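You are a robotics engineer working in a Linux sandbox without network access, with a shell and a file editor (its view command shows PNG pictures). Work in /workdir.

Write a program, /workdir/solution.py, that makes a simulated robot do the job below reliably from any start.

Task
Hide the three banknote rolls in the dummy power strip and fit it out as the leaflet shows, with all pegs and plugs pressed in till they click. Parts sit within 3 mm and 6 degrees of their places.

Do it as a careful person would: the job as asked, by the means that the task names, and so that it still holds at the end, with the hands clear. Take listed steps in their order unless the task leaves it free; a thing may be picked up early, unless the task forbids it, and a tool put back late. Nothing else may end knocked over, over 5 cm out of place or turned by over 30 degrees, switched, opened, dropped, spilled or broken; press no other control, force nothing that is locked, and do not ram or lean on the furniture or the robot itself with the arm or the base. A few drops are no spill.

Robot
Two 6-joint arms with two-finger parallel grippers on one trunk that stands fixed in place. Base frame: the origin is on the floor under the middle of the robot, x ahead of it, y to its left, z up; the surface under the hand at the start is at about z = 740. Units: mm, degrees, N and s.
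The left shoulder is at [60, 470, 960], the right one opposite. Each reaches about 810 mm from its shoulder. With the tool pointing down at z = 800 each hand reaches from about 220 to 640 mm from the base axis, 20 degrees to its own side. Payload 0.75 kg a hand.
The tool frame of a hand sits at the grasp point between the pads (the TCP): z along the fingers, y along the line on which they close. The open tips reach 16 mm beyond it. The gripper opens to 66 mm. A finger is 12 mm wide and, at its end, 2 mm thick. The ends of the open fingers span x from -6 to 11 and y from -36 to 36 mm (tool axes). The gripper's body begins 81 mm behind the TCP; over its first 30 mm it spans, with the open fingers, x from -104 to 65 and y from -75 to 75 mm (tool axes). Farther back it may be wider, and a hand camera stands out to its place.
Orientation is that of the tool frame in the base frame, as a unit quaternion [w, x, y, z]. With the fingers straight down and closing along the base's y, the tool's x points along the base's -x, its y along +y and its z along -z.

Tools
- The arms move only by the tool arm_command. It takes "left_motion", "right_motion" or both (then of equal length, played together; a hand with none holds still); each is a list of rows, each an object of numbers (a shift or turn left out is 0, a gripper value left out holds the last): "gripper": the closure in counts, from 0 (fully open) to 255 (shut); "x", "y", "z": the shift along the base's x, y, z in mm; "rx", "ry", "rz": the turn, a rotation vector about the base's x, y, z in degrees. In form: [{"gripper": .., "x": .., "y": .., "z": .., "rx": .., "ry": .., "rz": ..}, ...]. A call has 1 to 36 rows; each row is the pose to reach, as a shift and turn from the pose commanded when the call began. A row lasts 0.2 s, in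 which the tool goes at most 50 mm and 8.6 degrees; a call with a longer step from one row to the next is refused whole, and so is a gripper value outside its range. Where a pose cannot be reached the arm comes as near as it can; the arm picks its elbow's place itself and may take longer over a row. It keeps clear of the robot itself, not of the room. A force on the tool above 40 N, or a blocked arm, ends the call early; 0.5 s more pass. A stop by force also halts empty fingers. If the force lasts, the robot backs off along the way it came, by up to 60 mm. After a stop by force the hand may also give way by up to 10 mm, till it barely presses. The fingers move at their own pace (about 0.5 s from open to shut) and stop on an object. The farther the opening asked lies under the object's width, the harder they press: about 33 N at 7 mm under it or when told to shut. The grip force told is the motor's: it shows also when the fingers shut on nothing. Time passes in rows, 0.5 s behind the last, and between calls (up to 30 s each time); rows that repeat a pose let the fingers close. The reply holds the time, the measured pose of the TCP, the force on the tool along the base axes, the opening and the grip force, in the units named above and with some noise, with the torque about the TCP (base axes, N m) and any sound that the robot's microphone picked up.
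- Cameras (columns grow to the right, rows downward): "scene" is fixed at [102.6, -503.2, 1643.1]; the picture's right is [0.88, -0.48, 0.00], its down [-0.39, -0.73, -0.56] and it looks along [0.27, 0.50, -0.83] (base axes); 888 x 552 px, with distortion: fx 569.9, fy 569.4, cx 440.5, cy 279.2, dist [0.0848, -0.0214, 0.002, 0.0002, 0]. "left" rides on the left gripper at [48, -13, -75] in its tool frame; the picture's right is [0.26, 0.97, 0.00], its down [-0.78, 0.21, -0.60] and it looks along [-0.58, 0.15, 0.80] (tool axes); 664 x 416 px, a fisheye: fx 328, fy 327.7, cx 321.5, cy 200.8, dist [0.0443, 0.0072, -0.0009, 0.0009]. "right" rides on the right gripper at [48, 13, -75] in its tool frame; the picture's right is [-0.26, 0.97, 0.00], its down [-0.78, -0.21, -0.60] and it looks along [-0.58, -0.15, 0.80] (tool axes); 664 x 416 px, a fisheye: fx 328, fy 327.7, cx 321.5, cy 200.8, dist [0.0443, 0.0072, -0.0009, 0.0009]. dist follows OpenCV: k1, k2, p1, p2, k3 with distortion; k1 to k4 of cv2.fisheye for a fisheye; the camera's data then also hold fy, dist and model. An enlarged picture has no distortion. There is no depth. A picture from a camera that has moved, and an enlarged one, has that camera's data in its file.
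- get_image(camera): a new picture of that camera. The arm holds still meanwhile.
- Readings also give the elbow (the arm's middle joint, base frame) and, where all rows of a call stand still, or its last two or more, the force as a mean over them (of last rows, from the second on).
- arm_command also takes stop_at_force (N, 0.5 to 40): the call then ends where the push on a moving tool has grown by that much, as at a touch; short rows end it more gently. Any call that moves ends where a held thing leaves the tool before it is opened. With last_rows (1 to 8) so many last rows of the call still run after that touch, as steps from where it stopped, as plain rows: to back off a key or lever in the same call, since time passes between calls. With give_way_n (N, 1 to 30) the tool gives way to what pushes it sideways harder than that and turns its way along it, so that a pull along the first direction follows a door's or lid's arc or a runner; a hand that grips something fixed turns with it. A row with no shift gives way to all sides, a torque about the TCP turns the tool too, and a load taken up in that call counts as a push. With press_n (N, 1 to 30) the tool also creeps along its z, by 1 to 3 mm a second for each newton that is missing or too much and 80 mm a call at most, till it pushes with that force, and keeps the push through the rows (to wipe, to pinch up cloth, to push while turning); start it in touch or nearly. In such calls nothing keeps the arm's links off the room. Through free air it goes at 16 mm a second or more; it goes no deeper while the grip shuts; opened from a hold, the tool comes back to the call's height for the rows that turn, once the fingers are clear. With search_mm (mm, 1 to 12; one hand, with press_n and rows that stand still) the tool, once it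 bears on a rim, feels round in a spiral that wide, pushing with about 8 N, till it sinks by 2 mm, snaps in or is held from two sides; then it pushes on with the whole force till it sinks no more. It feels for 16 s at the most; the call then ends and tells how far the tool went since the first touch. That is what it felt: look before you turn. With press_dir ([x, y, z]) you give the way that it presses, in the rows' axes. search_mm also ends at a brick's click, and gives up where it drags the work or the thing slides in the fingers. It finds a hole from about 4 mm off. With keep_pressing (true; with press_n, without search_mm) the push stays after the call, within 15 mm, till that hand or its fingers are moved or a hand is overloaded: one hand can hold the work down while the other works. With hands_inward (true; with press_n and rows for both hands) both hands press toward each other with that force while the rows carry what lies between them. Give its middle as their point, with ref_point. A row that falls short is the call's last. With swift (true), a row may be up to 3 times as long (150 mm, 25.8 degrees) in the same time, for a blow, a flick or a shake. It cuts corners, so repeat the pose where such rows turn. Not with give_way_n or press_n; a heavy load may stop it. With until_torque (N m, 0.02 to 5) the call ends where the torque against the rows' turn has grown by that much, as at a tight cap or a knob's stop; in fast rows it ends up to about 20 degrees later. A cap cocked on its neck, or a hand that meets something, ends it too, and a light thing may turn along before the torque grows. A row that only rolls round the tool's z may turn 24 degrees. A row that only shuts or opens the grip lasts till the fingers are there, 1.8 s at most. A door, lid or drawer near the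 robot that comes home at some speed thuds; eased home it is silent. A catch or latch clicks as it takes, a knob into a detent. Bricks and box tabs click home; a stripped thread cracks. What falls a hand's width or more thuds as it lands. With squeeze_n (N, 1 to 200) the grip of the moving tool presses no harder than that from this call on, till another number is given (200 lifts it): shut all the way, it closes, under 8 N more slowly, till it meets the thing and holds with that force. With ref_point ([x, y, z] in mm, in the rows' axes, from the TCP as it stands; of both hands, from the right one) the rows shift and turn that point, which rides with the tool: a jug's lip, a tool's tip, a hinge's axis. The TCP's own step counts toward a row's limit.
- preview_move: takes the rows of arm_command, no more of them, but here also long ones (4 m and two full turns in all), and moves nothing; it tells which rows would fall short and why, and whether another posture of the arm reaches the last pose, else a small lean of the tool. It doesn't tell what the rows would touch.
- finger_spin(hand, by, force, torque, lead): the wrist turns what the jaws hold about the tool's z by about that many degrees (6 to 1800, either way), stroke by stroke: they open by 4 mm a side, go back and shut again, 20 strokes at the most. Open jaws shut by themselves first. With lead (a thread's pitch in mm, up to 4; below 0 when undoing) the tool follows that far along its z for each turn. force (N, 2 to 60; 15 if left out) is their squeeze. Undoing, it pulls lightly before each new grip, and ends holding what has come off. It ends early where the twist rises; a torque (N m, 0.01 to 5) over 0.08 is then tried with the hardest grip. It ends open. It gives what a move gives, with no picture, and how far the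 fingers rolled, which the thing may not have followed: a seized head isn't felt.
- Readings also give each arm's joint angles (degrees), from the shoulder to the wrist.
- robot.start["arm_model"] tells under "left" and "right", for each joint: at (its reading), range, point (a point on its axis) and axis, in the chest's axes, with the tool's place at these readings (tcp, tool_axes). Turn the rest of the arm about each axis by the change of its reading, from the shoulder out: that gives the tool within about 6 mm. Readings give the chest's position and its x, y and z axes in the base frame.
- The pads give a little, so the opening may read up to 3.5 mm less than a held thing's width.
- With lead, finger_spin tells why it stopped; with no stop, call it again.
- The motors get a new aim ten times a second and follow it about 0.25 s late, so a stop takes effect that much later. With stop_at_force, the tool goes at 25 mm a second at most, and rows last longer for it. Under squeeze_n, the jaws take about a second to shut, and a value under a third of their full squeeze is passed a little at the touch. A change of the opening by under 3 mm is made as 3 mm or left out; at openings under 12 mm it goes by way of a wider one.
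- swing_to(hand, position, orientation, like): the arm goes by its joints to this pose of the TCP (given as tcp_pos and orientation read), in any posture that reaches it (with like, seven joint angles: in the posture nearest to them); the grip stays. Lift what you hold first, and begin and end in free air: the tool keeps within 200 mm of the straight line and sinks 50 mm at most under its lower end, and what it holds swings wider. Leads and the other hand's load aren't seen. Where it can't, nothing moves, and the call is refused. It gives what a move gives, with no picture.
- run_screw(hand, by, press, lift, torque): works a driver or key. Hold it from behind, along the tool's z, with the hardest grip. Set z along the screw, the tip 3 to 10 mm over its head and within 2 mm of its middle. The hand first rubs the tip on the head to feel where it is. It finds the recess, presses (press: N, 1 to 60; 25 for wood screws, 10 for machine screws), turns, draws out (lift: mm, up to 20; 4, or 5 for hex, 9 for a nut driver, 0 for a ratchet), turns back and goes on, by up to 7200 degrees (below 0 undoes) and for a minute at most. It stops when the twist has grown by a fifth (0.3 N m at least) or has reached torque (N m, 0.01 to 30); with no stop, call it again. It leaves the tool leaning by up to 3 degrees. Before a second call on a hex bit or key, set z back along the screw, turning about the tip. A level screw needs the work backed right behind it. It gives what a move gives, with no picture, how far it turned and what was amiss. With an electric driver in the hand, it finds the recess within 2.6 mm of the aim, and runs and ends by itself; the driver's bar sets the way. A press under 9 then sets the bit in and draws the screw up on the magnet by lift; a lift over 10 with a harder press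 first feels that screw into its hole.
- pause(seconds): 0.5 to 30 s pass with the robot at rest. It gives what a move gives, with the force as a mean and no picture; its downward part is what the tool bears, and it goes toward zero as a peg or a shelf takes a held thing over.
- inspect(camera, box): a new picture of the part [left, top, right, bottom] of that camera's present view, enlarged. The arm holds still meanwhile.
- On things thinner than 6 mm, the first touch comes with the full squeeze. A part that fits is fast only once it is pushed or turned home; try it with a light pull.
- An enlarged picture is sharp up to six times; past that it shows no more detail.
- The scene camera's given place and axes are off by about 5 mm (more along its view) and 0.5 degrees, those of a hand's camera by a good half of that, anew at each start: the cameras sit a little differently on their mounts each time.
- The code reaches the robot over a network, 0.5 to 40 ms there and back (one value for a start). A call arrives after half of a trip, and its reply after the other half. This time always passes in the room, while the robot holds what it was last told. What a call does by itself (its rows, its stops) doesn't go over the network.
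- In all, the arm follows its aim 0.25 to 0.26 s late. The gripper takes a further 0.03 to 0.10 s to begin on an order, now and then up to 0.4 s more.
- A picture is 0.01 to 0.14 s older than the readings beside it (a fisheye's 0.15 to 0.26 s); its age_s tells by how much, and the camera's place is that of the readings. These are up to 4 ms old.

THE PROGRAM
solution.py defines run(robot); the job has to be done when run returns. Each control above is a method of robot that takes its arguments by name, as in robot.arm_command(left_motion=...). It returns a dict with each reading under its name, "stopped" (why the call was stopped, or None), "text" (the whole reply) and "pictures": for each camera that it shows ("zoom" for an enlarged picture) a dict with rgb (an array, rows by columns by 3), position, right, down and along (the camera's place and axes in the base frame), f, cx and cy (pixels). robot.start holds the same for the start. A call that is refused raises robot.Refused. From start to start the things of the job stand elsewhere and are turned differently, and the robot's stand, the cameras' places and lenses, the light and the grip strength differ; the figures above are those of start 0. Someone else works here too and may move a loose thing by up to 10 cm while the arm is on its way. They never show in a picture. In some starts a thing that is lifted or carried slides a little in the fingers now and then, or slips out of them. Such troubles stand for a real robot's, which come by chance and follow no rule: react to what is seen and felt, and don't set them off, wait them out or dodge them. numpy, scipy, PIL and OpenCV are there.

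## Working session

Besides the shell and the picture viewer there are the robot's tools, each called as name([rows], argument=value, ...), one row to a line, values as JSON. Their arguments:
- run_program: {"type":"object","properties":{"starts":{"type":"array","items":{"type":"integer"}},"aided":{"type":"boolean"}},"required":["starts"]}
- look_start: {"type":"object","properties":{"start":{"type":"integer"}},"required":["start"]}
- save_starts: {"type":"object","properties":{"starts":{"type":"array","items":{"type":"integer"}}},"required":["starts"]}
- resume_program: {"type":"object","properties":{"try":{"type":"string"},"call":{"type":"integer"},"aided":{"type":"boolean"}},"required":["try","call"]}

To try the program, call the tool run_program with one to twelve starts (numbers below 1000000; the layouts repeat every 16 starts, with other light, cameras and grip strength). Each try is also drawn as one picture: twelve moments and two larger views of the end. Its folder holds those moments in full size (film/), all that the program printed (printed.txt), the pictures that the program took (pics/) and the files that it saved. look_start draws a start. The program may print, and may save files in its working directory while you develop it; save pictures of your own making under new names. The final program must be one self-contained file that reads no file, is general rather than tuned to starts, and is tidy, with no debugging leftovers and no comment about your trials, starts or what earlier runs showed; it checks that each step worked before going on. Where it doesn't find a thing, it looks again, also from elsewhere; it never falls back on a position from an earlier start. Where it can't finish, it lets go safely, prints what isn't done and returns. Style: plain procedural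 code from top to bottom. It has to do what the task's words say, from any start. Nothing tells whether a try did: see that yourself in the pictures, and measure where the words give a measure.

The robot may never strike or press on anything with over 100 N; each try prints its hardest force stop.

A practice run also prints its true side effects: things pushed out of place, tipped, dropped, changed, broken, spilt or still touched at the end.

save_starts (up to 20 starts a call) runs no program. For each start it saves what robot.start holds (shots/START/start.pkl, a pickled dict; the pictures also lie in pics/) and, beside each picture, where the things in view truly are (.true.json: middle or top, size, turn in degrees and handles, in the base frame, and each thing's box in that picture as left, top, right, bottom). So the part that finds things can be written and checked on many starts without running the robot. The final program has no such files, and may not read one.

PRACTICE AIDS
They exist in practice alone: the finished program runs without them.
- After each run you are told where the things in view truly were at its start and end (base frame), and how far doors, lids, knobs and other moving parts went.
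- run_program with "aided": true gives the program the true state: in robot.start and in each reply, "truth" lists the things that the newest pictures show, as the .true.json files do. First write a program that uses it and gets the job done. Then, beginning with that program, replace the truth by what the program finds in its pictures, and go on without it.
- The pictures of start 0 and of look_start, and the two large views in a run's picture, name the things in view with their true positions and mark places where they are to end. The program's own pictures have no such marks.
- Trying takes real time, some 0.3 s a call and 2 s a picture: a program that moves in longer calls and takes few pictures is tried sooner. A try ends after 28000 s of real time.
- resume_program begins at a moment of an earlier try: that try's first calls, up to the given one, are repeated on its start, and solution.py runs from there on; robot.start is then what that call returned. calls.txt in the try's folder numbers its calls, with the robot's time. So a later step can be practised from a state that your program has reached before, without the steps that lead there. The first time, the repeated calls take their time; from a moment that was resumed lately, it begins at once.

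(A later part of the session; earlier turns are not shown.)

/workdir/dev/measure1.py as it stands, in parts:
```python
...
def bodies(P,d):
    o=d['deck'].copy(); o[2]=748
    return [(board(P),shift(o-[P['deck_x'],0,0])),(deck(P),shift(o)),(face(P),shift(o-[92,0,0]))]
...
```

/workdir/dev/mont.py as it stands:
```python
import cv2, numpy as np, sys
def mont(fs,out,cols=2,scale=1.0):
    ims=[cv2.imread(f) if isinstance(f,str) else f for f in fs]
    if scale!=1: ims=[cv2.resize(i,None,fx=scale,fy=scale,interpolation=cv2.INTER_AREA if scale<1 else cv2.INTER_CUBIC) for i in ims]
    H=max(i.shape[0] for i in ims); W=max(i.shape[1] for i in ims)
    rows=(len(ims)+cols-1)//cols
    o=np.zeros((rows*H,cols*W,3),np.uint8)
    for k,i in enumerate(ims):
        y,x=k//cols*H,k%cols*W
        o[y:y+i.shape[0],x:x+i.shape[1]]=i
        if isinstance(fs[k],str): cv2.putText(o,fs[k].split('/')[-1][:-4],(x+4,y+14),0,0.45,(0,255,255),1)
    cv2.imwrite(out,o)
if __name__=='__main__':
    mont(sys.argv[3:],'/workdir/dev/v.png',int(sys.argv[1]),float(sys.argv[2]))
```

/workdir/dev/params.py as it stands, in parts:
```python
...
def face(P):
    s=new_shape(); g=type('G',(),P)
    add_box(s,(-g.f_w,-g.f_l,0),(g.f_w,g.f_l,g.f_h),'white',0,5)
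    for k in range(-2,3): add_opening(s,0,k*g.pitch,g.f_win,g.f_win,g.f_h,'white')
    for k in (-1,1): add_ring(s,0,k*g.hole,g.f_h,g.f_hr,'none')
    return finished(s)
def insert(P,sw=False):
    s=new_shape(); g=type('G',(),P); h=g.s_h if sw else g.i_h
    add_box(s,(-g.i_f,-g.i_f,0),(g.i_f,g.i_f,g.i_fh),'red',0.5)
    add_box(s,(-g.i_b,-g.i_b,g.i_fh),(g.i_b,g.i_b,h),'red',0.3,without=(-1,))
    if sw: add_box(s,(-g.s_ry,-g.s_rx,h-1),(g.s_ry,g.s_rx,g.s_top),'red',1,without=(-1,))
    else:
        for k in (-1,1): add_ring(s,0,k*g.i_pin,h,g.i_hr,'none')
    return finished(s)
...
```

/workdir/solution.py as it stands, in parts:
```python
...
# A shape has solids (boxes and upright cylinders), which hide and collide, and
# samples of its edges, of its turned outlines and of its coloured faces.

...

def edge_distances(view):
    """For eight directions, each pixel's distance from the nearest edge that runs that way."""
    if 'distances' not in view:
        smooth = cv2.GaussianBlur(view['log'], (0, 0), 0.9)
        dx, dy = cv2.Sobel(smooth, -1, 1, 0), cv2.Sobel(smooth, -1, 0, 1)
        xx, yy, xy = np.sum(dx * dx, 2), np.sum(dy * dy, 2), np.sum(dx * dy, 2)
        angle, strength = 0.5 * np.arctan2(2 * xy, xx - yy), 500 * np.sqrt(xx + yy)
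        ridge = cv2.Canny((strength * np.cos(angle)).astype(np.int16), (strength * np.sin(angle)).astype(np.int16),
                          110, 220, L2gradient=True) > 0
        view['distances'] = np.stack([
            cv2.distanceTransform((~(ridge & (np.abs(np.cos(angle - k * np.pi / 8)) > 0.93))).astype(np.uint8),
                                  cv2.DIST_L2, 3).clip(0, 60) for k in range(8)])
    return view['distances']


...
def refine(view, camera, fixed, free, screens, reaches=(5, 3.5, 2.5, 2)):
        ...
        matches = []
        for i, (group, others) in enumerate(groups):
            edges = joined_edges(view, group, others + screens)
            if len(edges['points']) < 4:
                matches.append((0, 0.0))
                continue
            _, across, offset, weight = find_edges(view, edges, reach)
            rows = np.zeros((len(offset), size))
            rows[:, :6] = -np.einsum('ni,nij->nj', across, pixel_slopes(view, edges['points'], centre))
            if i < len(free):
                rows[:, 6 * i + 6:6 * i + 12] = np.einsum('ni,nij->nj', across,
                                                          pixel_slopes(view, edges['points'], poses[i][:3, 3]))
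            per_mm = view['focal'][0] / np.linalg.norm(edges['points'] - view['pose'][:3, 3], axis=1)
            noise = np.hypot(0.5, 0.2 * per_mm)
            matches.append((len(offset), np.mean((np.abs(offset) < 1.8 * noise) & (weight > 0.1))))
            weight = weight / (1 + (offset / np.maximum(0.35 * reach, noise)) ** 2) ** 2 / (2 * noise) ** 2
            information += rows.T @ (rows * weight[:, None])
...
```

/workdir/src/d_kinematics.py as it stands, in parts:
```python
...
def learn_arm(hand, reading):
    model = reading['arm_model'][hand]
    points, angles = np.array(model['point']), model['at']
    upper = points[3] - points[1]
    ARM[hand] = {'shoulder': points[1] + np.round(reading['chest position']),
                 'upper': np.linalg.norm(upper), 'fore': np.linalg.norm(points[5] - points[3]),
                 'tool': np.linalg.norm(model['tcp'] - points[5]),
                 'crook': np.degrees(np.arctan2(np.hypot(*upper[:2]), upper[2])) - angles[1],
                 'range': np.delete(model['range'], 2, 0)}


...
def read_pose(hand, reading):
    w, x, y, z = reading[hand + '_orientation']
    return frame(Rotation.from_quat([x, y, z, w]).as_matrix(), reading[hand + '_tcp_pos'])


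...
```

View /workdir/dev/v.png

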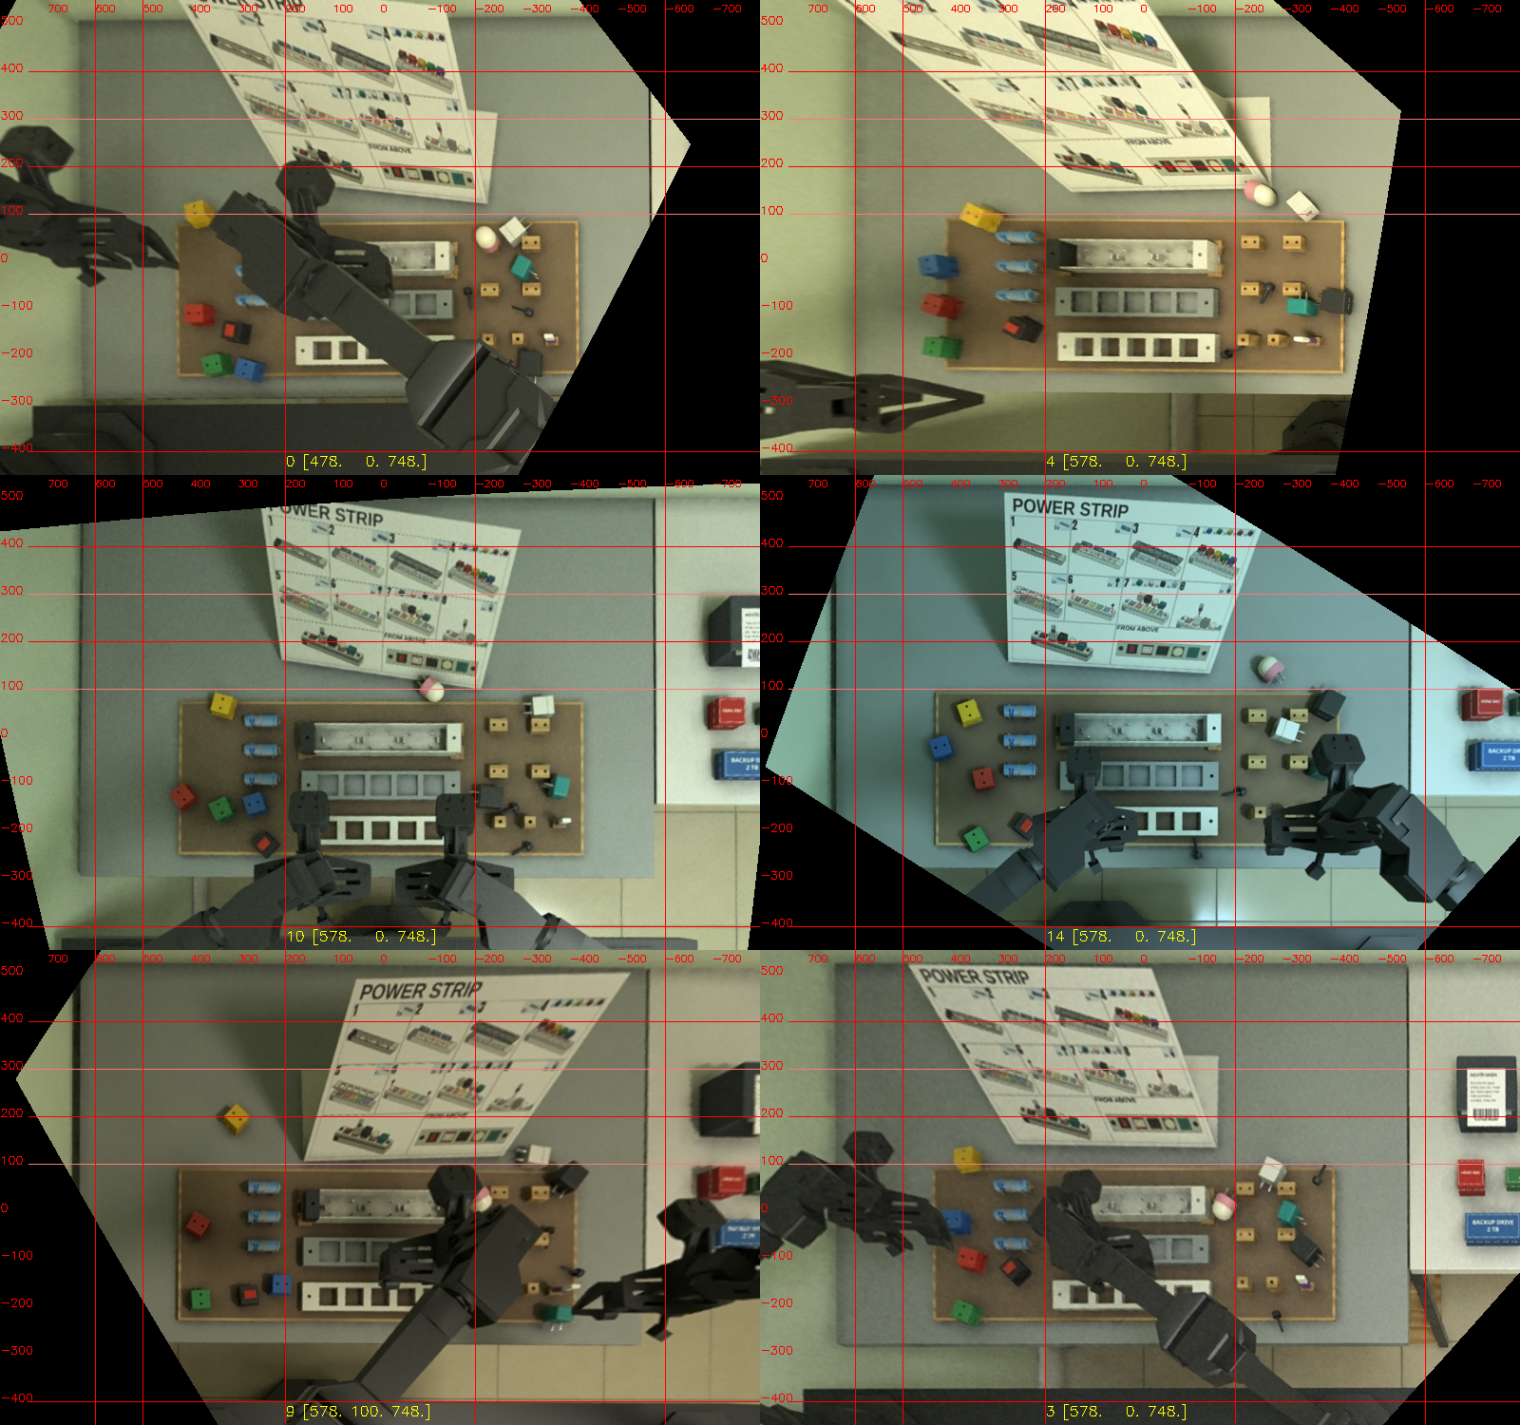

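```bash
cd /workdir; mkdir -p old; cp src/*.py old/; cat > src/a_geometry.py <<'E'
import itertools
import time

import cv2
import numpy as np
from scipy.spatial import ConvexHull
from scipy.spatial.transform import Rotation

# ---------------------------------------------------------------- frames
# Lengths are in mm and angles in degrees. A pose is a 4 x 4 matrix; a step is a shift and a rotation vector.

EX, EY, EZ = np.eye(3)
RANDOM = np.random.default_rng(1)


def frame(rot=np.eye(3), pos=(0, 0, 0)):
    pose = np.eye(4)
    pose[:3, :3] = rot
    pose[:3, 3] = pos
    return pose


def shift(*pos):
    return frame(pos=np.hstack(pos))


def turn(axis, degrees):
    return frame(cv2.Rodrigues(np.radians(degrees) * np.asarray(axis, float))[0])


def inverse(pose):
    rot = pose[:3, :3].T
    return frame(rot, -rot @ pose[:3, 3])


def apply(pose, points):
    return np.asarray(points, float) @ pose[:3, :3].T + pose[:3, 3]


def length(vectors):
    return np.sqrt(np.sum(np.square(vectors), -1))


def unit(vectors):
    return vectors / np.maximum(length(vectors), 1e-9)[..., None]


def motion(pivot, step):
    """The rigid motion that turns about the pivot and then shifts."""
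    return shift(pivot + step[:3]) @ turn(step[3:], 1) @ shift(-pivot)


def nudged(pose, step):
    return motion(pose[:3, 3], step) @ pose


def step_between(start, end):
    rot = Rotation.from_matrix(end[:3, :3] @ start[:3, :3].T)
    return np.r_[end[:3, 3] - start[:3, 3], rot.as_rotvec(degrees=True)]


def distance(a, b):
    """How far two poses are apart, in mm and in degrees."""
    return length(step_between(a, b).reshape(2, 3))


def spread(*sigmas):
    """A step's covariance from six standard deviations, or from one for its shift and one for its turn."""
    return np.diag(np.repeat(sigmas, 6 // len(sigmas)) ** 2.0)


# ---------------------------------------------------------------- shapes
# A shape has convex solids, which hide and collide, and samples of its edges, of its turned outlines
# and of its coloured faces, which are compared with pictures. A body is a shape with a pose.

COLOURS = ['none', 'board', 'wood', 'table', 'white', 'grey', 'black', 'red', 'yellow', 'green', 'blue',
           'note', 'pink', 'teal', 'purple', 'steel']


def new_shape():
    return {'corners': [], 'planes': [], 'edges': [], 'outlines': [], 'faces': []}


def finished(shape):
    sizes = {'corners': (24, 3), 'planes': (14, 4), 'edges': (14,), 'outlines': (7,), 'faces': (8,)}
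    return {key: np.array(shape[key], float).reshape((-1,) + size) for key, size in sizes.items()}


def fractions(span, pitch):
    count = max(1, int(span / pitch + 0.43))
    return (np.arange(count) + 0.5) / count


def grid(*axes):
    return np.array(list(itertools.product(*axes)), float)


def add_solid(shape, corners):
    planes = ConvexHull(corners).equations
    repeated = np.tril(planes[:, :3] @ planes[:, :3].T > 0.99999, -1).any(1)
    shape['corners'].append(np.resize(corners, (24, 3)))
    shape['planes'].append(np.resize(planes[~repeated], (14, 4)))


def add_block(shape, low, high):
    add_solid(shape, grid(*zip(low, high)))


def add_edge(shape, start, end, normal_a, normal_b, radius=0.0, pitch=2.5):
    """A straight edge between two faces, rounded with the radius."""
    start, end = np.array(start, float), np.array(end, float)
    span = length(end - start)
    for t in fractions(span, pitch):
        shape['edges'].append(np.r_[start + t * (end - start), (end - start) / span, normal_a, normal_b, radius, pitch])


def add_patch(shape, low, high, normal, colour, pitch=4.0):
    for point in grid(*[a + (b - a) * fractions(abs(b - a), pitch) for a, b in zip(low, high)]):
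        shape['faces'].append(np.r_[point, normal, COLOURS.index(colour), pitch ** 2])


def add_box_edges(shape, low, high, radius=0.0, pitch=2.5, without=None):
    """A box's edges; `without` is the z side (-1 or 1) whose edges do not show."""
    middle, half, axes = np.add(low, high) / 2, np.subtract(high, low) / 2 - radius, np.eye(3)
    for along, sign_a, sign_b in itertools.product(range(3), (-1, 1), (-1, 1)):
        a, b = sign_a * axes[(along + 1) % 3], sign_b * axes[(along + 2) % 3]
        if a[2] + b[2] != without:
            centre, reach = middle + (a + b) * half, axes[along] * half
            add_edge(shape, centre - reach, centre + reach, a, b, radius, pitch)


def add_box(shape, low, high, colour, radius=0.0, pitch=2.5, without=None):
    add_block(shape, np.add(low, 0.3 * radius), np.subtract(high, 0.3 * radius))
    add_box_edges(shape, low, high, radius, pitch, without)
    middle, half = np.add(low, high) / 2, np.subtract(high, low) / 2
    for normal in np.vstack([np.eye(3), -np.eye(3)]):
        if normal[2] != without:
            centre, reach = middle + normal * half, (1 - np.abs(normal)) * (half - radius / 2)
            add_patch(shape, centre - reach, centre + reach, normal, colour, 2 * pitch)


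def add_opening(shape, x, y, half_x, half_y, z, pitch=3.0):
    """The rim of a rectangular pocket in a level face."""
    for side in (-1, 1):
        add_edge(shape, (x + side * half_x, y - half_y, z), (x + side * half_x, y + half_y, z), EZ, -side * EX, 0, pitch)
        add_edge(shape, (x - half_x, y + side * half_y, z), (x + half_x, y + side * half_y, z), EZ, -side * EY, 0, pitch)


def add_ring(shape, x, y, z, radius, up=1, hole=False, pitch=2.0):
    """The level rim of a cylinder or of a hole."""
    for angle in 2 * np.pi * fractions(2 * np.pi * radius, pitch):
        radial = np.array([np.cos(angle), np.sin(angle), 0])
        shape['edges'].append(np.r_[np.array([x, y, z]) + radius * radial, np.cross(EZ, radial), up * EZ,
                                    up * EZ if hole else radial, 0, pitch])


def add_turned(shape, x, y, profile, colour, pitch=2.0):
    """A surface of revolution about an upright axis, from (z, radius) pairs going upward."""
    for (z0, r0), (z1, r1) in zip(profile, profile[1:]):
        span = np.hypot(z1 - z0, r1 - r0)
        out, up = (z1 - z0) / span, (r0 - r1) / span
        add_solid(shape, np.array([(x + r * np.cos(a), y + r * np.sin(a), z)
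                                   for z, r in ((z0, r0), (z1, r1)) for a in np.arange(12) * np.pi / 6]))
        for t in fractions(span, pitch):
            shape['outlines'].append([x, y, z0 + t * (z1 - z0), r0 + t * (r1 - r0), out, up, pitch])
        for t in fractions(span, 2 * pitch):
            radius = r0 + t * (r1 - r0)
            angles = 2 * np.pi * fractions(max(2 * np.pi * radius, 16 * pitch), 2 * pitch)
            for c, s in zip(np.cos(angles), np.sin(angles)):
                shape['faces'].append([x + radius * c, y + radius * s, z0 + t * (z1 - z0), out * c, out * s, up,
                                       COLOURS.index(colour), 4 * np.pi * radius * pitch / len(angles)])


def solids_of(bodies):
    """The corners and the planes of all solids of the bodies."""
    return (np.concatenate([apply(pose, shape['corners']) for shape, pose in bodies]),
            np.concatenate([shape['planes'] @ inverse(pose) for shape, pose in bodies]))


def hidden(points, eye, bodies):
    """Which points have a solid between them and the eye."""
    corners, planes = solids_of(bodies)
    centres = corners.mean(1)
    radii = length(corners - centres[:, None]).max(1)
    ways = points - eye
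    along = unit(ways) @ (centres - eye).T
    i, j = np.nonzero((length(centres - eye) ** 2 - along ** 2 < radii ** 2) & (along - radii < length(ways)[:, None]))
    slopes = (planes[j, :, :3] @ ways[i, :, None])[..., 0] + 1e-9
    crossings = -(planes @ np.r_[eye, 1])[j] / slopes
    enter, leave = np.where(slopes < 0, crossings, 0).max(1), np.where(slopes > 0, crossings, 1).min(1)
    blocked = np.zeros(len(points), bool)
    blocked[i[np.maximum(enter, 0) < np.minimum(leave, 1)]] = True
    return blocked
E
cat > src/c_vision.py <<'E'


# ---------------------------------------------------------------- cameras and edge fitting


def new_view(picture):
    u, _, vt = np.linalg.svd(np.array([picture['right'], picture['down'], picture['along']], float).T)
    return {'pose': frame(u @ vt, picture['position']), 'rgb': np.asarray(picture['rgb'], np.float32),
            'focal': np.array([picture['f'], picture.get('fy', picture['f'])], float),
            'centre': np.array([picture['cx'], picture['cy']], float),
            'model': picture.get('model'), 'dist': picture.get('dist'), 'screens': []}


def distorted(view, xy):
    r2 = xy[..., :1] ** 2 + xy[..., 1:] ** 2
    k = view['dist']
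    if view['model'] == 'fisheye':
        r = np.sqrt(r2) + 1e-9
        t = np.arctan(r)
        return xy * (t / r * np.polyval([k[3], k[2], k[1], k[0], 1], t * t))
    if view['model'] == 'radial':
        r2 = np.minimum(r2, 2.0)
        tangential = 2 * xy[..., :1] * xy[..., 1:] * [k[2], k[3]] + (r2 + 2 * xy ** 2) * [k[3], k[2]]
        return xy * np.polyval([k[4], k[1], k[0], 1], r2) + tangential
    return xy


def project(view, points):
    local = apply(inverse(view['pose']), points)
    return distorted(view, local[..., :2] / np.maximum(local[..., 2:], 1.0)) * view['focal'] + view['centre']


def pixels_per_mm(view, points):
    return view['focal'][0] / length(points - view['pose'][:3, 3])


def in_picture(view, points):
    pixels = project(view, points)
    ahead = unit(points - view['pose'][:3, 3]) @ view['pose'][:3, 2] > 0.45
    return ahead & np.all((pixels > 3) & (pixels < np.array(view['rgb'].shape[1::-1]) - 4), -1)


def sample(image, pixels):
    flat = np.asarray(pixels, np.float32).reshape(-1, 2)
    padded = np.resize(flat, (len(flat) // 2048 + 1, 2048, 2))
    values = cv2.remap(image, padded, None, cv2.INTER_LINEAR, borderMode=cv2.BORDER_REPLICATE)
    return values.reshape((-1,) + image.shape[2:])[:len(flat)].reshape(pixels.shape[:-1] + image.shape[2:])


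def contour(shape, pose, eye):
    """The edge samples that face the eye, as rows of point, outward normal, length and outline flag."""
    eye = apply(inverse(pose), eye)
    edges = shape['edges']
    sight = unit(eye - edges[:, :3])
    face_a, face_b = np.sum(edges[:, 6:9] * sight, 1), np.sum(edges[:, 9:12] * sight, 1)
    bisector = unit(edges[:, 6:9] + edges[:, 9:12])
    normal = np.cross(edges[:, 3:6], sight)
    seen_length = length(normal)
    normal = unit(normal) * np.where(np.sum(normal * bisector, 1) < 0, -1, 1)[:, None]
    outline = np.minimum(face_a, face_b) <= 0
    facing = (seen_length > 0.25) & np.where(outline, np.maximum(face_a, face_b) > 0.03,
                                             (np.minimum(face_a, face_b) > 0.15) & (edges[:, 12] < 1.6))
    points = edges[:, :3] + edges[:, 12:13] * np.where(outline[:, None], normal, bisector)
    rows = [np.c_[points, normal, seen_length * edges[:, 13], outline][facing]]
    turned = shape['outlines']
    sight = eye - turned[:, :3]
    cosine = (turned[:, 3] - turned[:, 5] * sight[:, 2] / turned[:, 4]) / (length(sight[:, :2]) + 1e-6)
    for side in (-1, 1) if len(turned) else ():
        angle = np.arctan2(sight[:, 1], sight[:, 0]) + side * np.arccos(cosine.clip(-1, 1))
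        radial = np.c_[np.cos(angle), np.sin(angle), 0 * angle]
        rows.append(np.c_[turned[:, :3] + turned[:, 3:4] * radial, turned[:, 4:5] * radial + turned[:, 5:6] * EZ,
                          turned[:, 6] * length(unit(sight)[:, :2]), np.ones(len(turned))][np.abs(cosine) < 0.98])
    return moved_samples(pose, np.vstack(rows))


def moved_samples(pose, rows):
    return np.c_[apply(pose, rows[:, :3]), rows[:, 3:6] @ pose[:3, :3].T, rows[:, 6:]]


def visible_edges(view, bodies, screens):
    eye = view['pose'][:3, 3]
    edges = np.vstack([contour(shape, pose, eye) for shape, pose in bodies])
    edges = edges[in_picture(view, edges[:, :3])]
    lifted = edges[:, :3] + 0.5 * edges[:, 3:6] * edges[:, 7:8] + unit(eye - edges[:, :3])
    return edges[~hidden(lifted, eye, bodies + screens + view['screens'])]


def edge_pixels(view, edges):
    """Where the edge samples fall in the picture, and the direction across them there."""
    pixels = project(view, edges[:, :3])
    return pixels, unit(project(view, edges[:, :3] + 0.1 * edges[:, 3:6]) - pixels)


def find_edges(view, pixels, across, reach):
    """For each sample, the offset (pixels, across the edge) of the best step in the picture, and its weight."""
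    stride = max(0.7, reach / 10)
    offsets = stride * np.arange(-int(reach / stride) - 3, int(reach / stride) + 4)
    line = pixels[:, None] + offsets[:, None] * across[:, None]
    along = across[:, None, ::-1] * [1, -1]
    profile = sum(sample(view['rgb'], line + t * along) for t in (-1.8, -0.6, 0.6, 1.8)) / 4
    change = length(profile[:, 3:] + profile[:, 2:-1] - profile[:, 1:-2] - profile[:, :-3]) / 2
    contrast = change / (profile.mean((1, 2))[:, None] + 16)
    offsets = (offsets[1:-2] + offsets[2:-1]) / 2
    peaks = (change[:, 1:-1] >= change[:, :-2]) & (change[:, 1:-1] > change[:, 2:])
    merit = peaks * np.tanh(contrast[:, 1:-1] / 0.4) * np.exp(-(offsets[1:-1] / reach) ** 2)
    best, rows = np.argmax(merit, 1) + 1, np.arange(len(pixels))
    before, peak, after = (change[rows, best + d] for d in (-1, 0, 1))
    between = np.clip(0.5 * (before - after) / np.minimum(before - 2 * peak + after, -1e-6), -1, 1)
    weight = np.clip((contrast[rows, best] - 0.04) / 0.2, 0, 1) * (merit[rows, best - 1] > 0)
    return offsets[best] + stride * between, weight


def pixel_slopes(view, points, pivot):
    """Pixel motion of the points per mm of shift and per degree of turn about the pivot."""
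    per_mm = np.moveaxis(project(view, points + 0.01 * np.eye(3)[:, None]) - project(view, points), 0, -1) / 0.01
    return np.concatenate([per_mm, np.radians(np.cross((points - pivot)[:, None], per_mm))], -1)


def edge_distances(view):
    """For eight directions, each pixel's distance from the nearest edge that runs that way."""
    if 'distances' not in view:
        smooth = cv2.GaussianBlur(np.log(view['rgb'] + 16), (0, 0), 0.9)
        dx, dy = cv2.Sobel(smooth, -1, 1, 0), cv2.Sobel(smooth, -1, 0, 1)
        xx, yy, xy = np.sum(dx * dx, 2), np.sum(dy * dy, 2), np.sum(dx * dy, 2)
        angle, strength = 0.5 * np.arctan2(2 * xy, xx - yy), 500 * np.sqrt(xx + yy)
        ridge = cv2.Canny((strength * np.cos(angle)).astype(np.int16), (strength * np.sin(angle)).astype(np.int16),
                          110, 220, L2gradient=True) > 0
        view['distances'] = np.stack([
            cv2.distanceTransform((~(ridge & (np.abs(np.cos(angle - k * np.pi / 8)) > 0.93))).astype(np.uint8),
                                  cv2.DIST_L2, 3) for k in range(8)]).clip(0, 200)
    return view['distances']


def cells(image, pixels):
    """Row and column indices of the pixels, kept inside the image."""
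    column, row = np.moveaxis(np.rint(pixels).astype(np.int32), -1, 0)
    return row.clip(0, image.shape[0] - 1), column.clip(0, image.shape[1] - 1)


def on_edges(view, pixels, across, blur):
    """How well (0 to 1) each pixel lies on an edge of its own direction."""
    bins = np.round(np.arctan2(across[:, 1], across[:, 0]) * 8 / np.pi).astype(int) % 8
    return 1 / (1 + (edge_distances(view)[(bins,) + cells(view['rgb'], pixels)] / blur) ** 2)


def thinned(rows, count):
    return rows[np.unique(np.linspace(0, len(rows) - 1, count).astype(int))] if len(rows) > count else rows


def search_step(sights, pivot, covariance):
    """The step, within the covariance, that lays the edge samples of each (view, edges) on its picture's edges."""
    sights = [(view, thinned(edges, 240)) for view, edges in sights]
    root = np.linalg.cholesky(covariance + 1e-9 * np.eye(6))
    scales = [np.median(length(length(pixel_slopes(view, edges[:, :3], pivot) @ root))) for view, edges in sights]
    if max(scales) < 2.5:
        return np.zeros(6)
    count = int(np.clip(60 * max(scales), 300, 2500))
    tries, scatter = np.vstack([np.zeros(6), 1.2 * RANDOM.normal(size=(count, 6))]), 0.5
    while True:
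        steps = tries @ root.T
        rots = np.swapaxes(Rotation.from_rotvec(steps[:, 3:], degrees=True).as_matrix(), 1, 2)
        score = -0.003 * np.sum(tries ** 2, 1)
        for (view, edges), scale in zip(sights, scales):
            pixels = project(view, (edges[:, :3] - pivot) @ rots + (pivot + steps[:, None, :3]))
            agreement = on_edges(view, pixels, edge_pixels(view, edges)[1], max(1.2, 0.5 * scatter * scale))
            score += agreement.sum(1) / sum(len(rows) for _, rows in sights)
        best = np.argsort(-score)[:max(8, int(60 * scatter))]
        if scatter * max(scales) <= 3:
            return steps[best[0]]
        scatter *= 0.62
        parents = tries[best]
        tries = np.vstack([parents, parents[RANDOM.integers(len(parents), size=count // 2)]
                           + scatter * RANDOM.normal(size=(count // 2, 6))])


def fit(views, bodies, screens, pivot, covariance):
    """Fit the bodies, as one rigid group that may move about the pivot within the covariance, to the views.

    Returns the step, the information that the pictures gave about it, the number of edge samples in view
    and the share of them that matched.
    """
    step, information, matched = np.zeros(6), np.zeros((6, 6)), np.zeros(0)
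    firmness = np.linalg.inv(covariance + 1e-9 * np.eye(6))
    for reaches in ((), (5, 3.5), (2.5, 2, 2)):
        move = motion(pivot, step)
        moved = [(shape, move @ pose) for shape, pose in bodies]
        sights = [(view, moved_samples(inverse(move), visible_edges(view, moved, screens))) for view in views]
        sights = [(view, thinned(edges, 1500)) for view, edges in sights if len(edges) > 5]
        if not sights:
            return np.zeros(6), np.zeros((6, 6)), 0, 0.0
        if not reaches:
            step = search_step(sights, pivot, covariance)
        for reach in reaches:
            information, pull, matched = np.zeros((6, 6)), -firmness @ step, []
            for view, edges in sights:
                edges = moved_samples(motion(pivot, step), edges)
                pixels, across = edge_pixels(view, edges)
                offset, weight = find_edges(view, pixels, across, reach)
                slopes = np.einsum('ni,nij->nj', across, pixel_slopes(view, edges[:, :3], pivot + step[:3]))
                noise = np.hypot(0.5, 0.2 * pixels_per_mm(view, edges[:, :3]))
                matched.extend((np.abs(offset) < 1.8 * noise) & (weight > 0.1))
                weight = weight / (1 + (offset / np.maximum(0.35 * reach, noise)) ** 2) ** 2 / (2 * noise) ** 2
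                information += slopes.T @ (slopes * weight[:, None])
                pull += slopes.T @ (offset * weight)
            step = step + np.linalg.solve(information + firmness, pull)
    return step, information, len(matched), np.mean(matched)
E
cat > src/b_parts.py <<'E'


# ---------------------------------------------------------------- the things of the job
# All places are given in the board's frame, which lies on the board's surface under the middle of the
# strip's base, with y along the strip toward its dark end.

PITCH = 54.0
PEG_HOLE = 148.0
BASE_TOP = 30.0
TABLE = -8.0
PLUG_HOLDERS = [(x, y) for x in (30, -65) for y in (-240, -325)]
PEG_HOLDERS = [(-170, -240), (-170, -300)]
STICK_HOLDER = (-170, -365, 13)
ROLL_HOLDERS = [(x, 245) for x in (40, -20, -80)]
ROLL_CRADLES = [(0, 82), (0, 0), (0, -82)]


def add_cradle(shape, x, y, floor):
    for end in (-1, 1):
        add_box(shape, (x - 6, y + 35 * end - 1.5, floor), (x + 6, y + 35 * end + 1.5, floor + 11), 'none', without=-1)
        for side in (-1, 1):
            post = np.array([x + 13.3 * side, y + 21.5 * end, floor])
            add_box(shape, post - (1.5, 1.5, 0), post + (1.5, 1.5, 11), 'none', without=-1)


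def board_shape():
    shape = new_shape()
    add_block(shape, (-234, -419.3, TABLE), (84, 419.3, 0))
    add_box_edges(shape, (-234, -419.3, TABLE), (84, 419.3, 0), 0, 6, without=-1)
    add_opening(shape, -75, 0, 154, 414.2, 0, 6)
    add_patch(shape, (-222, -407, 0), (72, 407, 0), EZ, 'board', 20)
    add_box_edges(shape, (-29, -162, 0), (29, 162, BASE_TOP), 0, 4, without=-1)
    add_opening(shape, 0, 0, 26.6, 134.2, BASE_TOP, 4)
    add_block(shape, (-29, -162, 0), (29, 162, 3))
    for side in (-1, 1):
        add_block(shape, (26.6 * side, -162, 0), (29 * side, 162, BASE_TOP))
        add_block(shape, (-29, 134.2 * side, 0), (29, 162 * side, BASE_TOP))
        add_ring(shape, 0, PEG_HOLE * side, BASE_TOP, 3.4, hole=True)
        add_edge(shape, (29 * side, -138, 0), (29 * side, 138, 0), side * EX, -EZ, 0, 4)
    for x, y in PLUG_HOLDERS:
        add_box(shape, (x - 13, y - 18, 0), (x + 13, y + 18, 20), 'wood', 0.4, 4)
        for side in (-1, 1):
            add_ring(shape, x, y + 9.5 * side, 20, 3, hole=True)
    for x, y in PEG_HOLDERS:
        add_box(shape, (x - 11, y - 11, 0), (x + 11, y + 11, 35), 'wood', 0.4, 4)
        add_ring(shape, x, y, 35, 3.8, hole=True)
    x, y, z = STICK_HOLDER
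    add_box(shape, (x - 9, y - 13, 0), (x + 9, y + 13, z), 'wood', 0.4, 4)
    return finished(shape)


def add_grid(shape, half, bottom, top, colour):
    """The rails, ribs and pierced ends round a row of five square openings."""
    borders = [-162] + [k * PITCH + side * half for k in range(-2, 3) for side in (-1, 1)] + [162]
    for y0, y1 in zip(borders[::2], borders[1::2]):
        add_block(shape, (-29, y0, bottom), (29, y1, top))
        add_patch(shape, (-24, y0 + 2, top), (24, y1 - 2, top), EZ, colour, 10)
    for k in range(-2, 3):
        add_opening(shape, 0, k * PITCH, half, half, top, 4)
    for side in (-1, 1):
        add_block(shape, (side * half, -162, bottom), (side * 29, 162, top))
        add_patch(shape, (side * half, -160, top), (side * 29, 160, top), EZ, colour, 10)
        add_ring(shape, 0, side * PEG_HOLE, top, 3.7, hole=True)


def deck_shape():
    shape = new_shape()
    add_box_edges(shape, (-29, -162, 4.6), (29, 162, 16), 0, 4)
    add_block(shape, (-26, -133, 0), (26, 133, 5))
    add_block(shape, (-29, -162, 5), (29, 162, 10))
    add_grid(shape, 21.5, 10, 16, 'grey')
    return finished(shape)


def face_frame_shape():
    shape = new_shape()
    add_box_edges(shape, (-29, -162, 0), (29, 162, 12), 0, 4)
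    add_grid(shape, 19.2, 0, 12, 'white')
    return finished(shape)


def insert_shape(colour):
    shape = new_shape()
    add_box(shape, (-21, -21, 0), (21, 21, 6), colour, 0.5)
    add_box(shape, (-18.5, -18.5, 6), (18.5, 18.5, 23.5), colour, 0.3, without=-1)
    if colour == 'black':
        add_box(shape, (-12, -8, 22.5), (12, 8, 27.6), 'red', 1, without=-1)
    else:
        for side in (-1, 1):
            add_ring(shape, 0, 9.5 * side, 23.5, 2.45, hole=True, pitch=1.2)
    return finished(shape)


def roll_shape():
    shape = new_shape()
    add_turned(shape, 0, 0, [(-32.3, 10), (-31.3, 11), (31.3, 11), (32.3, 10)], 'note')
    for side in (-1, 1):
        add_ring(shape, 0, 0, 32.2 * side, 10.4, side)
    return finished(shape)


def peg_shape():
    shape = new_shape()
    add_turned(shape, 0, 0, [(-34.6, 1), (-31.6, 2.9), (0, 2.9)], 'black', 1.5)
    add_turned(shape, 0, 0, [(0, 8.9), (10, 8.9)], 'black', 1.5)
    add_ring(shape, 0, 0, -34.6, 1, -1, pitch=1)
    add_ring(shape, 0, 0, 0, 8.8, -1)
    add_ring(shape, 0, 0, 10, 8.8)
    add_patch(shape, (-6, -6, 10), (6, 6, 10), EZ, 'black')
    return finished(shape)


def plug_shape(name):
    shape = new_shape()
    for side in (-1, 1):
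        add_turned(shape, 0, 9.5 * side, [(-19, 0.8), (-17, 2), (0, 2)], 'steel', 1.5)
        add_ring(shape, 0, 9.5 * side, -19, 0.8, -1, pitch=1)
    if name == 'charger':
        add_box(shape, (-13, -18, 0), (13, 18, 42), 'white', 0.7)
        add_opening(shape, 0, 0, 2.75, 6.4, 42, 1.5)
    elif name == 'adaptor':
        add_box(shape, (-16, -21, 0), (16, 21, 48), 'black', 3)
    elif name == 'repeller':
        add_box(shape, (-20, -20, 0), (20, 20, 30), 'teal', 4)
    else:
        dome = [(23 + 19 * np.sin(a), 19 * np.cos(a)) for a in np.radians(np.arange(0, 89, 11))]
        add_turned(shape, 0, 0, [(0, 20), (18, 20)], 'pink')
        add_turned(shape, 0, 0, [(18, 19)] + dome, 'white')
        add_ring(shape, 0, 0, 0, 20, -1)
        add_ring(shape, 0, 0, 18, 20)
        add_patch(shape, (-13, -13, 0), (13, 13, 0), -EZ, 'pink', 6)
    return finished(shape)


def stick_shape():
    shape = new_shape()
    add_box(shape, (-2.25, -6, -11), (2.25, 6, 0), 'steel', 0, 1.5, without=1)
    add_box(shape, (-4.5, -8.5, 0), (4.5, 8.5, 22), 'purple', 1, 2)
    add_box(shape, (-4.5, -8.5, 22), (4.5, 8.5, 46), 'white', 2.5, 2)
    return finished(shape)
E
cat > dev/lib.py <<'E'
import pickle,sys,glob,json,time,os
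sys.path.insert(0,'/workdir/dev')
for _f in sorted(glob.glob('/workdir/src/[a-y]_*.py')):
    exec(compile(open(_f).read(),_f,'exec'))
np.set_printoptions(suppress=True,precision=2,linewidth=200)
def load(run):
    return pickle.load(open(f'/workdir/runs/{run}/log.pkl','rb'))
def draw(view,bodies,others=[],scale=1,box=None,gamma=1):
    im=(255*(view['rgb'][...,::-1]/255)**gamma).astype(np.uint8); o=np.zeros(2)
    if box is not None:
        box=[max(0,int(b)) for b in box]; im=im[box[1]:box[3],box[0]:box[2]]; o=np.array(box[:2])
    im=cv2.resize(im,None,fx=scale,fy=scale,interpolation=cv2.INTER_CUBIC)
    if bodies:
      e=visible_edges(view,bodies,others)
      for u,ol in zip((project(view,e[:,:3])-o+.5)*scale-.5,e[:,7]):
        cv2.circle(im,(int(u[0]*16),int(u[1]*16)),14,(255,0,255) if ol else (0,255,255),-1,cv2.LINE_AA,4)
    return im
def crop(view,bodies,point,mm,size=360,others=[],gamma=1):
    u=project(view,np.array(point,float)); r=max(8,int(mm*pixels_per_mm(view,np.array(point,float)))); H,W=view['rgb'].shape[:2]
    u=np.clip(u,0,[W-1,H-1])
    return draw(view,bodies,others,size/(2*r),[u[0]-r,u[1]-r,u[0]+r,u[1]+r],gamma)
def shot(s):
    S=pickle.load(open(f'/workdir/shots/{s}/start.pkl','rb')); T=json.load(open(glob.glob(f'/workdir/shots/{s}/pics/*scene.true.json')[0]))['things']
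    return S,T
from mont import mont
E
cd dev; cat > t.py <<'E'
from lib import *
B=board_shape(); D=deck_shape(); F=face_frame_shape(); out={}
for s in range(16):
    S,T=shot(s); dk=[t for t in T if t['name']=='socket deck']
    v=new_view(S['pictures']['scene']); t=time.time(); o=np.array([528,50,748.])
    G=[(B,shift(o)),(D,shift(o-[93,0,0]))]
    st,I,n,sh=fit([v],G,[],o,spread(60,60,6,.6,.6,1.5)); P=nudged(shift(o),st)
    st2,I,n,sh2=fit([v],[(B,P)],[],P[:3,3],spread(2,.3)); P=nudged(P,st2); out[s]=P
    print(s,step_between(shift(o),P)+np.r_[o,0,0,0],np.array(dk[0]['centre'])+[93,0,-8] if dk else '',n,round(sh,2),round(sh2,2),'%.1fs'%(time.time()-t))
pickle.dump(out,open('boards.pkl','wb'))
E
python t.py
```

```text
0 [473.91   2.66 745.74  -0.22  -0.38   0.39] [478.   0. 748.] 1500 0.59 0.66 0.4s
1 [515.09  45.11 746.99  -0.23   0.37   0.25] [528.  50. 748.] 1500 0.68 0.78 0.3s
2 [480.06  97.77 762.75   0.26  -0.61  -0.18] [478. 100. 748.] 1500 0.82 0.79 0.3s
3 [580.19   7.42 750.65   0.12  -0.3    0.11] [578.   0. 748.] 1500 0.71 0.75 0.3s
4 [581.62 -11.69 743.87  -0.28  -0.1   -0.52] [578.   0. 748.] 1500 0.88 0.86 0.4s
5 [540.93  68.08 761.27   0.68  -0.26  -0.09] [528.  50. 748.] 1500 0.62 0.63 0.3s
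6 [520.61  69.   762.52   0.51  -0.14   0.36] [528.  50. 748.] 1500 0.69 0.65 0.3s
7 [541.36  43.87 750.91  -0.22  -0.5   -0.3 ] [528.  50. 748.] 1500 0.86 0.87 0.4s
8 [529.92  64.33 740.1    0.27   0.19  -0.13] [528.  50. 748.] 1500 0.58 0.65 0.4s
9 [581.82 105.08 741.55   0.31  -0.46  -0.3 ] [578. 100. 748.] 1499 0.67 0.69 0.3s
10 [562.57  -2.1  755.09  -0.11   0.76  -0.14] [578.   0. 748.] 1500 0.87 0.85 0.4s
11 [539.13  46.01 761.31   0.1   -0.08  -0.4 ] [528.  50. 748.] 1500 0.66 0.69 0.3s
12 [489.57 -10.04 751.29  -0.33  -0.49  -0.33] [478.   0. 748.] 1500 0.85 0.86 0.4s
13 [526.33  14.19 768.36   0.3   -0.53   0.55] [528.   0. 748.] 1500 0.71 0.74 0.3s
14 [581.62   7.82 755.1    0.23  -0.24  -0.08] [578.   0. 748.] 1500 0.81 0.83 0.4s
15 [537.39  47.22 743.98  -0.23  -0.49   0.11] [528.  50. 748.] 1500 0.72 0.74 0.4s
```

```bash
cd /workdir/dev; cat > t.py <<'E'
from lib import *
from scipy.optimize import least_squares
for s,org,o,px in ((14,(760,475),(578,0,748),[(1008,661),(1210,673),(1263,509),(1005,492)]),(9,(0,950),(578,100,748),[(305,1160),(503,1156),(631,972),(355,980)])):
    S,T=shot(s); v=new_view(S['pictures']['scene'])
    P=np.array([[550-2*(b-org[1])/.95,800-2*(a-org[0])/.95,-8] for a,b in px])+o; U=project(v,P)
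    def cor(p):
        W,H,l,x,y,a=p; c=np.array([[0,W/2,0],[0,-W/2,0],[0,-W/2,H],[0,W/2,H]])
        return apply(shift(o)@shift(x,y,-8)@turn(EZ,a)@turn(EY,l),c)
    r=least_squares(lambda p:(project(v,cor(p))-U).ravel(),[420,300,30,130,0,0]); print(r.x,r.cost)
L=load('004_start14'); Bp=pickle.load(open('boards.pkl','rb'))[14]
V=[new_view(p) for l in L[1:] for c,p in l[2].get('pictures',{}).items() if c=='zoom']
B=board_shape(); ims=[]
for v in V:
    v['pose']=inverse(Bp)@v['pose']
    st,I,n,sh=fit([v],[(B,frame())],[],np.zeros(3),spread(1,.1)); v['pose']=inverse(motion(np.zeros(3),st))@v['pose']
print(V[0]['pose'][:3,3])
sh=new_shape()
for x,y in ROLL_CRADLES: add_cradle(sh,x,y,3)
for x,y in ROLL_HOLDERS: add_cradle(sh,x,y,0)
sh=finished(sh)
for p in ((0,82,10),(0,0,10),(-20,245,10),(0,150,0)):
    v=min(V,key=lambda v:length(project(v,np.array(p,float))-np.array(v['rgb'].shape[1::-1])/2))
    ims.append(crop(v,[],p,50,480,gamma=1.2));ims.append(crop(v,[(sh,frame()),(B,frame())],p,50,480))
mont(ims,'v.png',4,.8)
E
python t.py
```

```text
[426.26 292.87  35.22 145.77  65.64  -3.57] 0.39191077289665405
[420.23 298.59  30.02 112.24 -50.49   1.46] 0.8381101743406698
[-341.84  207.36 1089.69]
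```

View /workdir/dev/v.png

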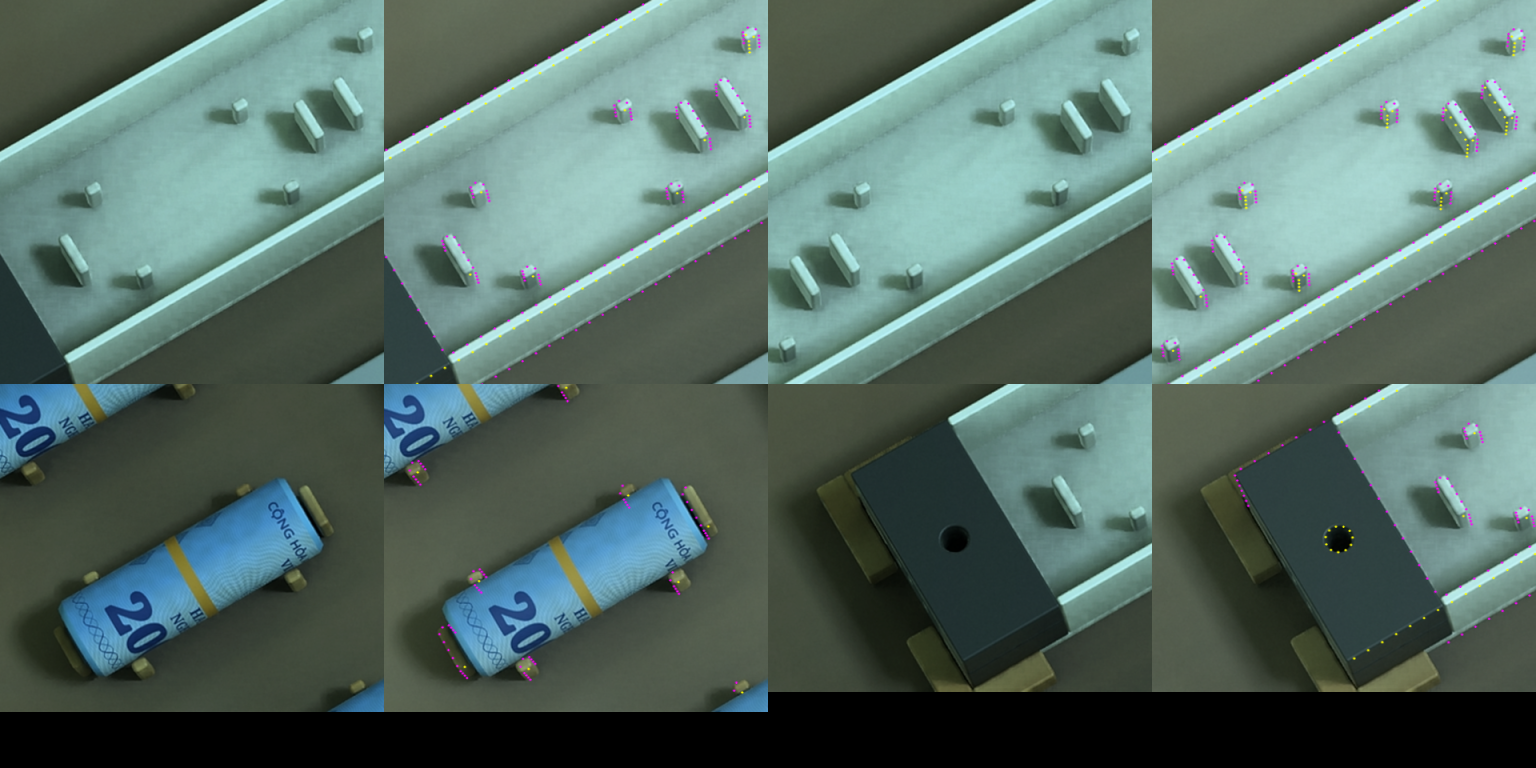

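```bash
cd /workdir/dev; cat > fingerfit.py <<'E'
from lib import *
from scipy.optimize import least_squares
L=load('006_start4'); V=[]
for i,l in enumerate(L):
    if l[0]=='arm_command': last=l
    if l[0]=='get_image' and i>120 and l[1]['camera']=='left':
        v=new_view(l[2]['pictures']['left']); v['pose']=inverse(read_pose('left',last[2]))@v['pose']; v['w']=last[2]['left_grip_width']; V.append(v)
print([v['pose'][:3,3] for v in V])
# hand-picked corners (montage px /1.1): near tip corner, far tip corner, per finger
pts={0:[(245,103),(245,135),(478,153),(463,185)],1:[(1005,109),(1005,141),(1183,153),(1169,183)],2:[(303,572),(302,604),(429,604),(417,632)],3:[(1061,579),None,(1133,597),(1122,627)]}
def res(p):
    r=[]
    for k,U in pts.items():
        v=dict(V[k]); v['pose']=shift(0,p[0],0)@v['pose']; o=np.array([730*(k%2),458*(k//2)])
        for u,(s,x,z) in zip(U,((-1,p[1],p[2]),(-1,p[3],p[4]),(1,p[1],p[2]),(1,p[3],p[4]))):
            if u: r+=list(project(v,np.array([x,s*(v['w']/2+p[5]),z]))-((np.array(u)-o+.5)/1.1-.5))
    return np.array(r)
r=least_squares(res,[0,9,16,-2,16,0]); print(r.x,r.fun)
ims=[]
for k in (0,2,4):
  for s in(-1,1): ims.append(crop(V[k],[],(5,s*(V[k]['w']/2+4),5),20,400,gamma=.55))
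mont(ims,'v.png',3)
E
python fingerfit.py
```

```text
[array([ 48.65, -13.42, -74.66]), array([ 48.81, -13.55, -74.34]), array([ 48.61, -13.47, -74.51]), array([ 48.72, -13.32, -74.31]), array([ 48.64, -13.36, -74.44]), array([ 48.56, -13.36, -74.61])]
[ 0.08 13.24 17.95  2.69 19.27  0.52] [ 2.74 -0.74 -0.07 -0.01 -0.44  5.31 -0.51  0.75  1.5  -0.54 -2.84 -0.01  0.48 -0.75  0.29 -2.61  0.82  0.12 -4.1   0.33  0.66 -0.42 -0.43  0.38  1.79 -0.15  0.14 -0.65 -0.67 -0.81]
```

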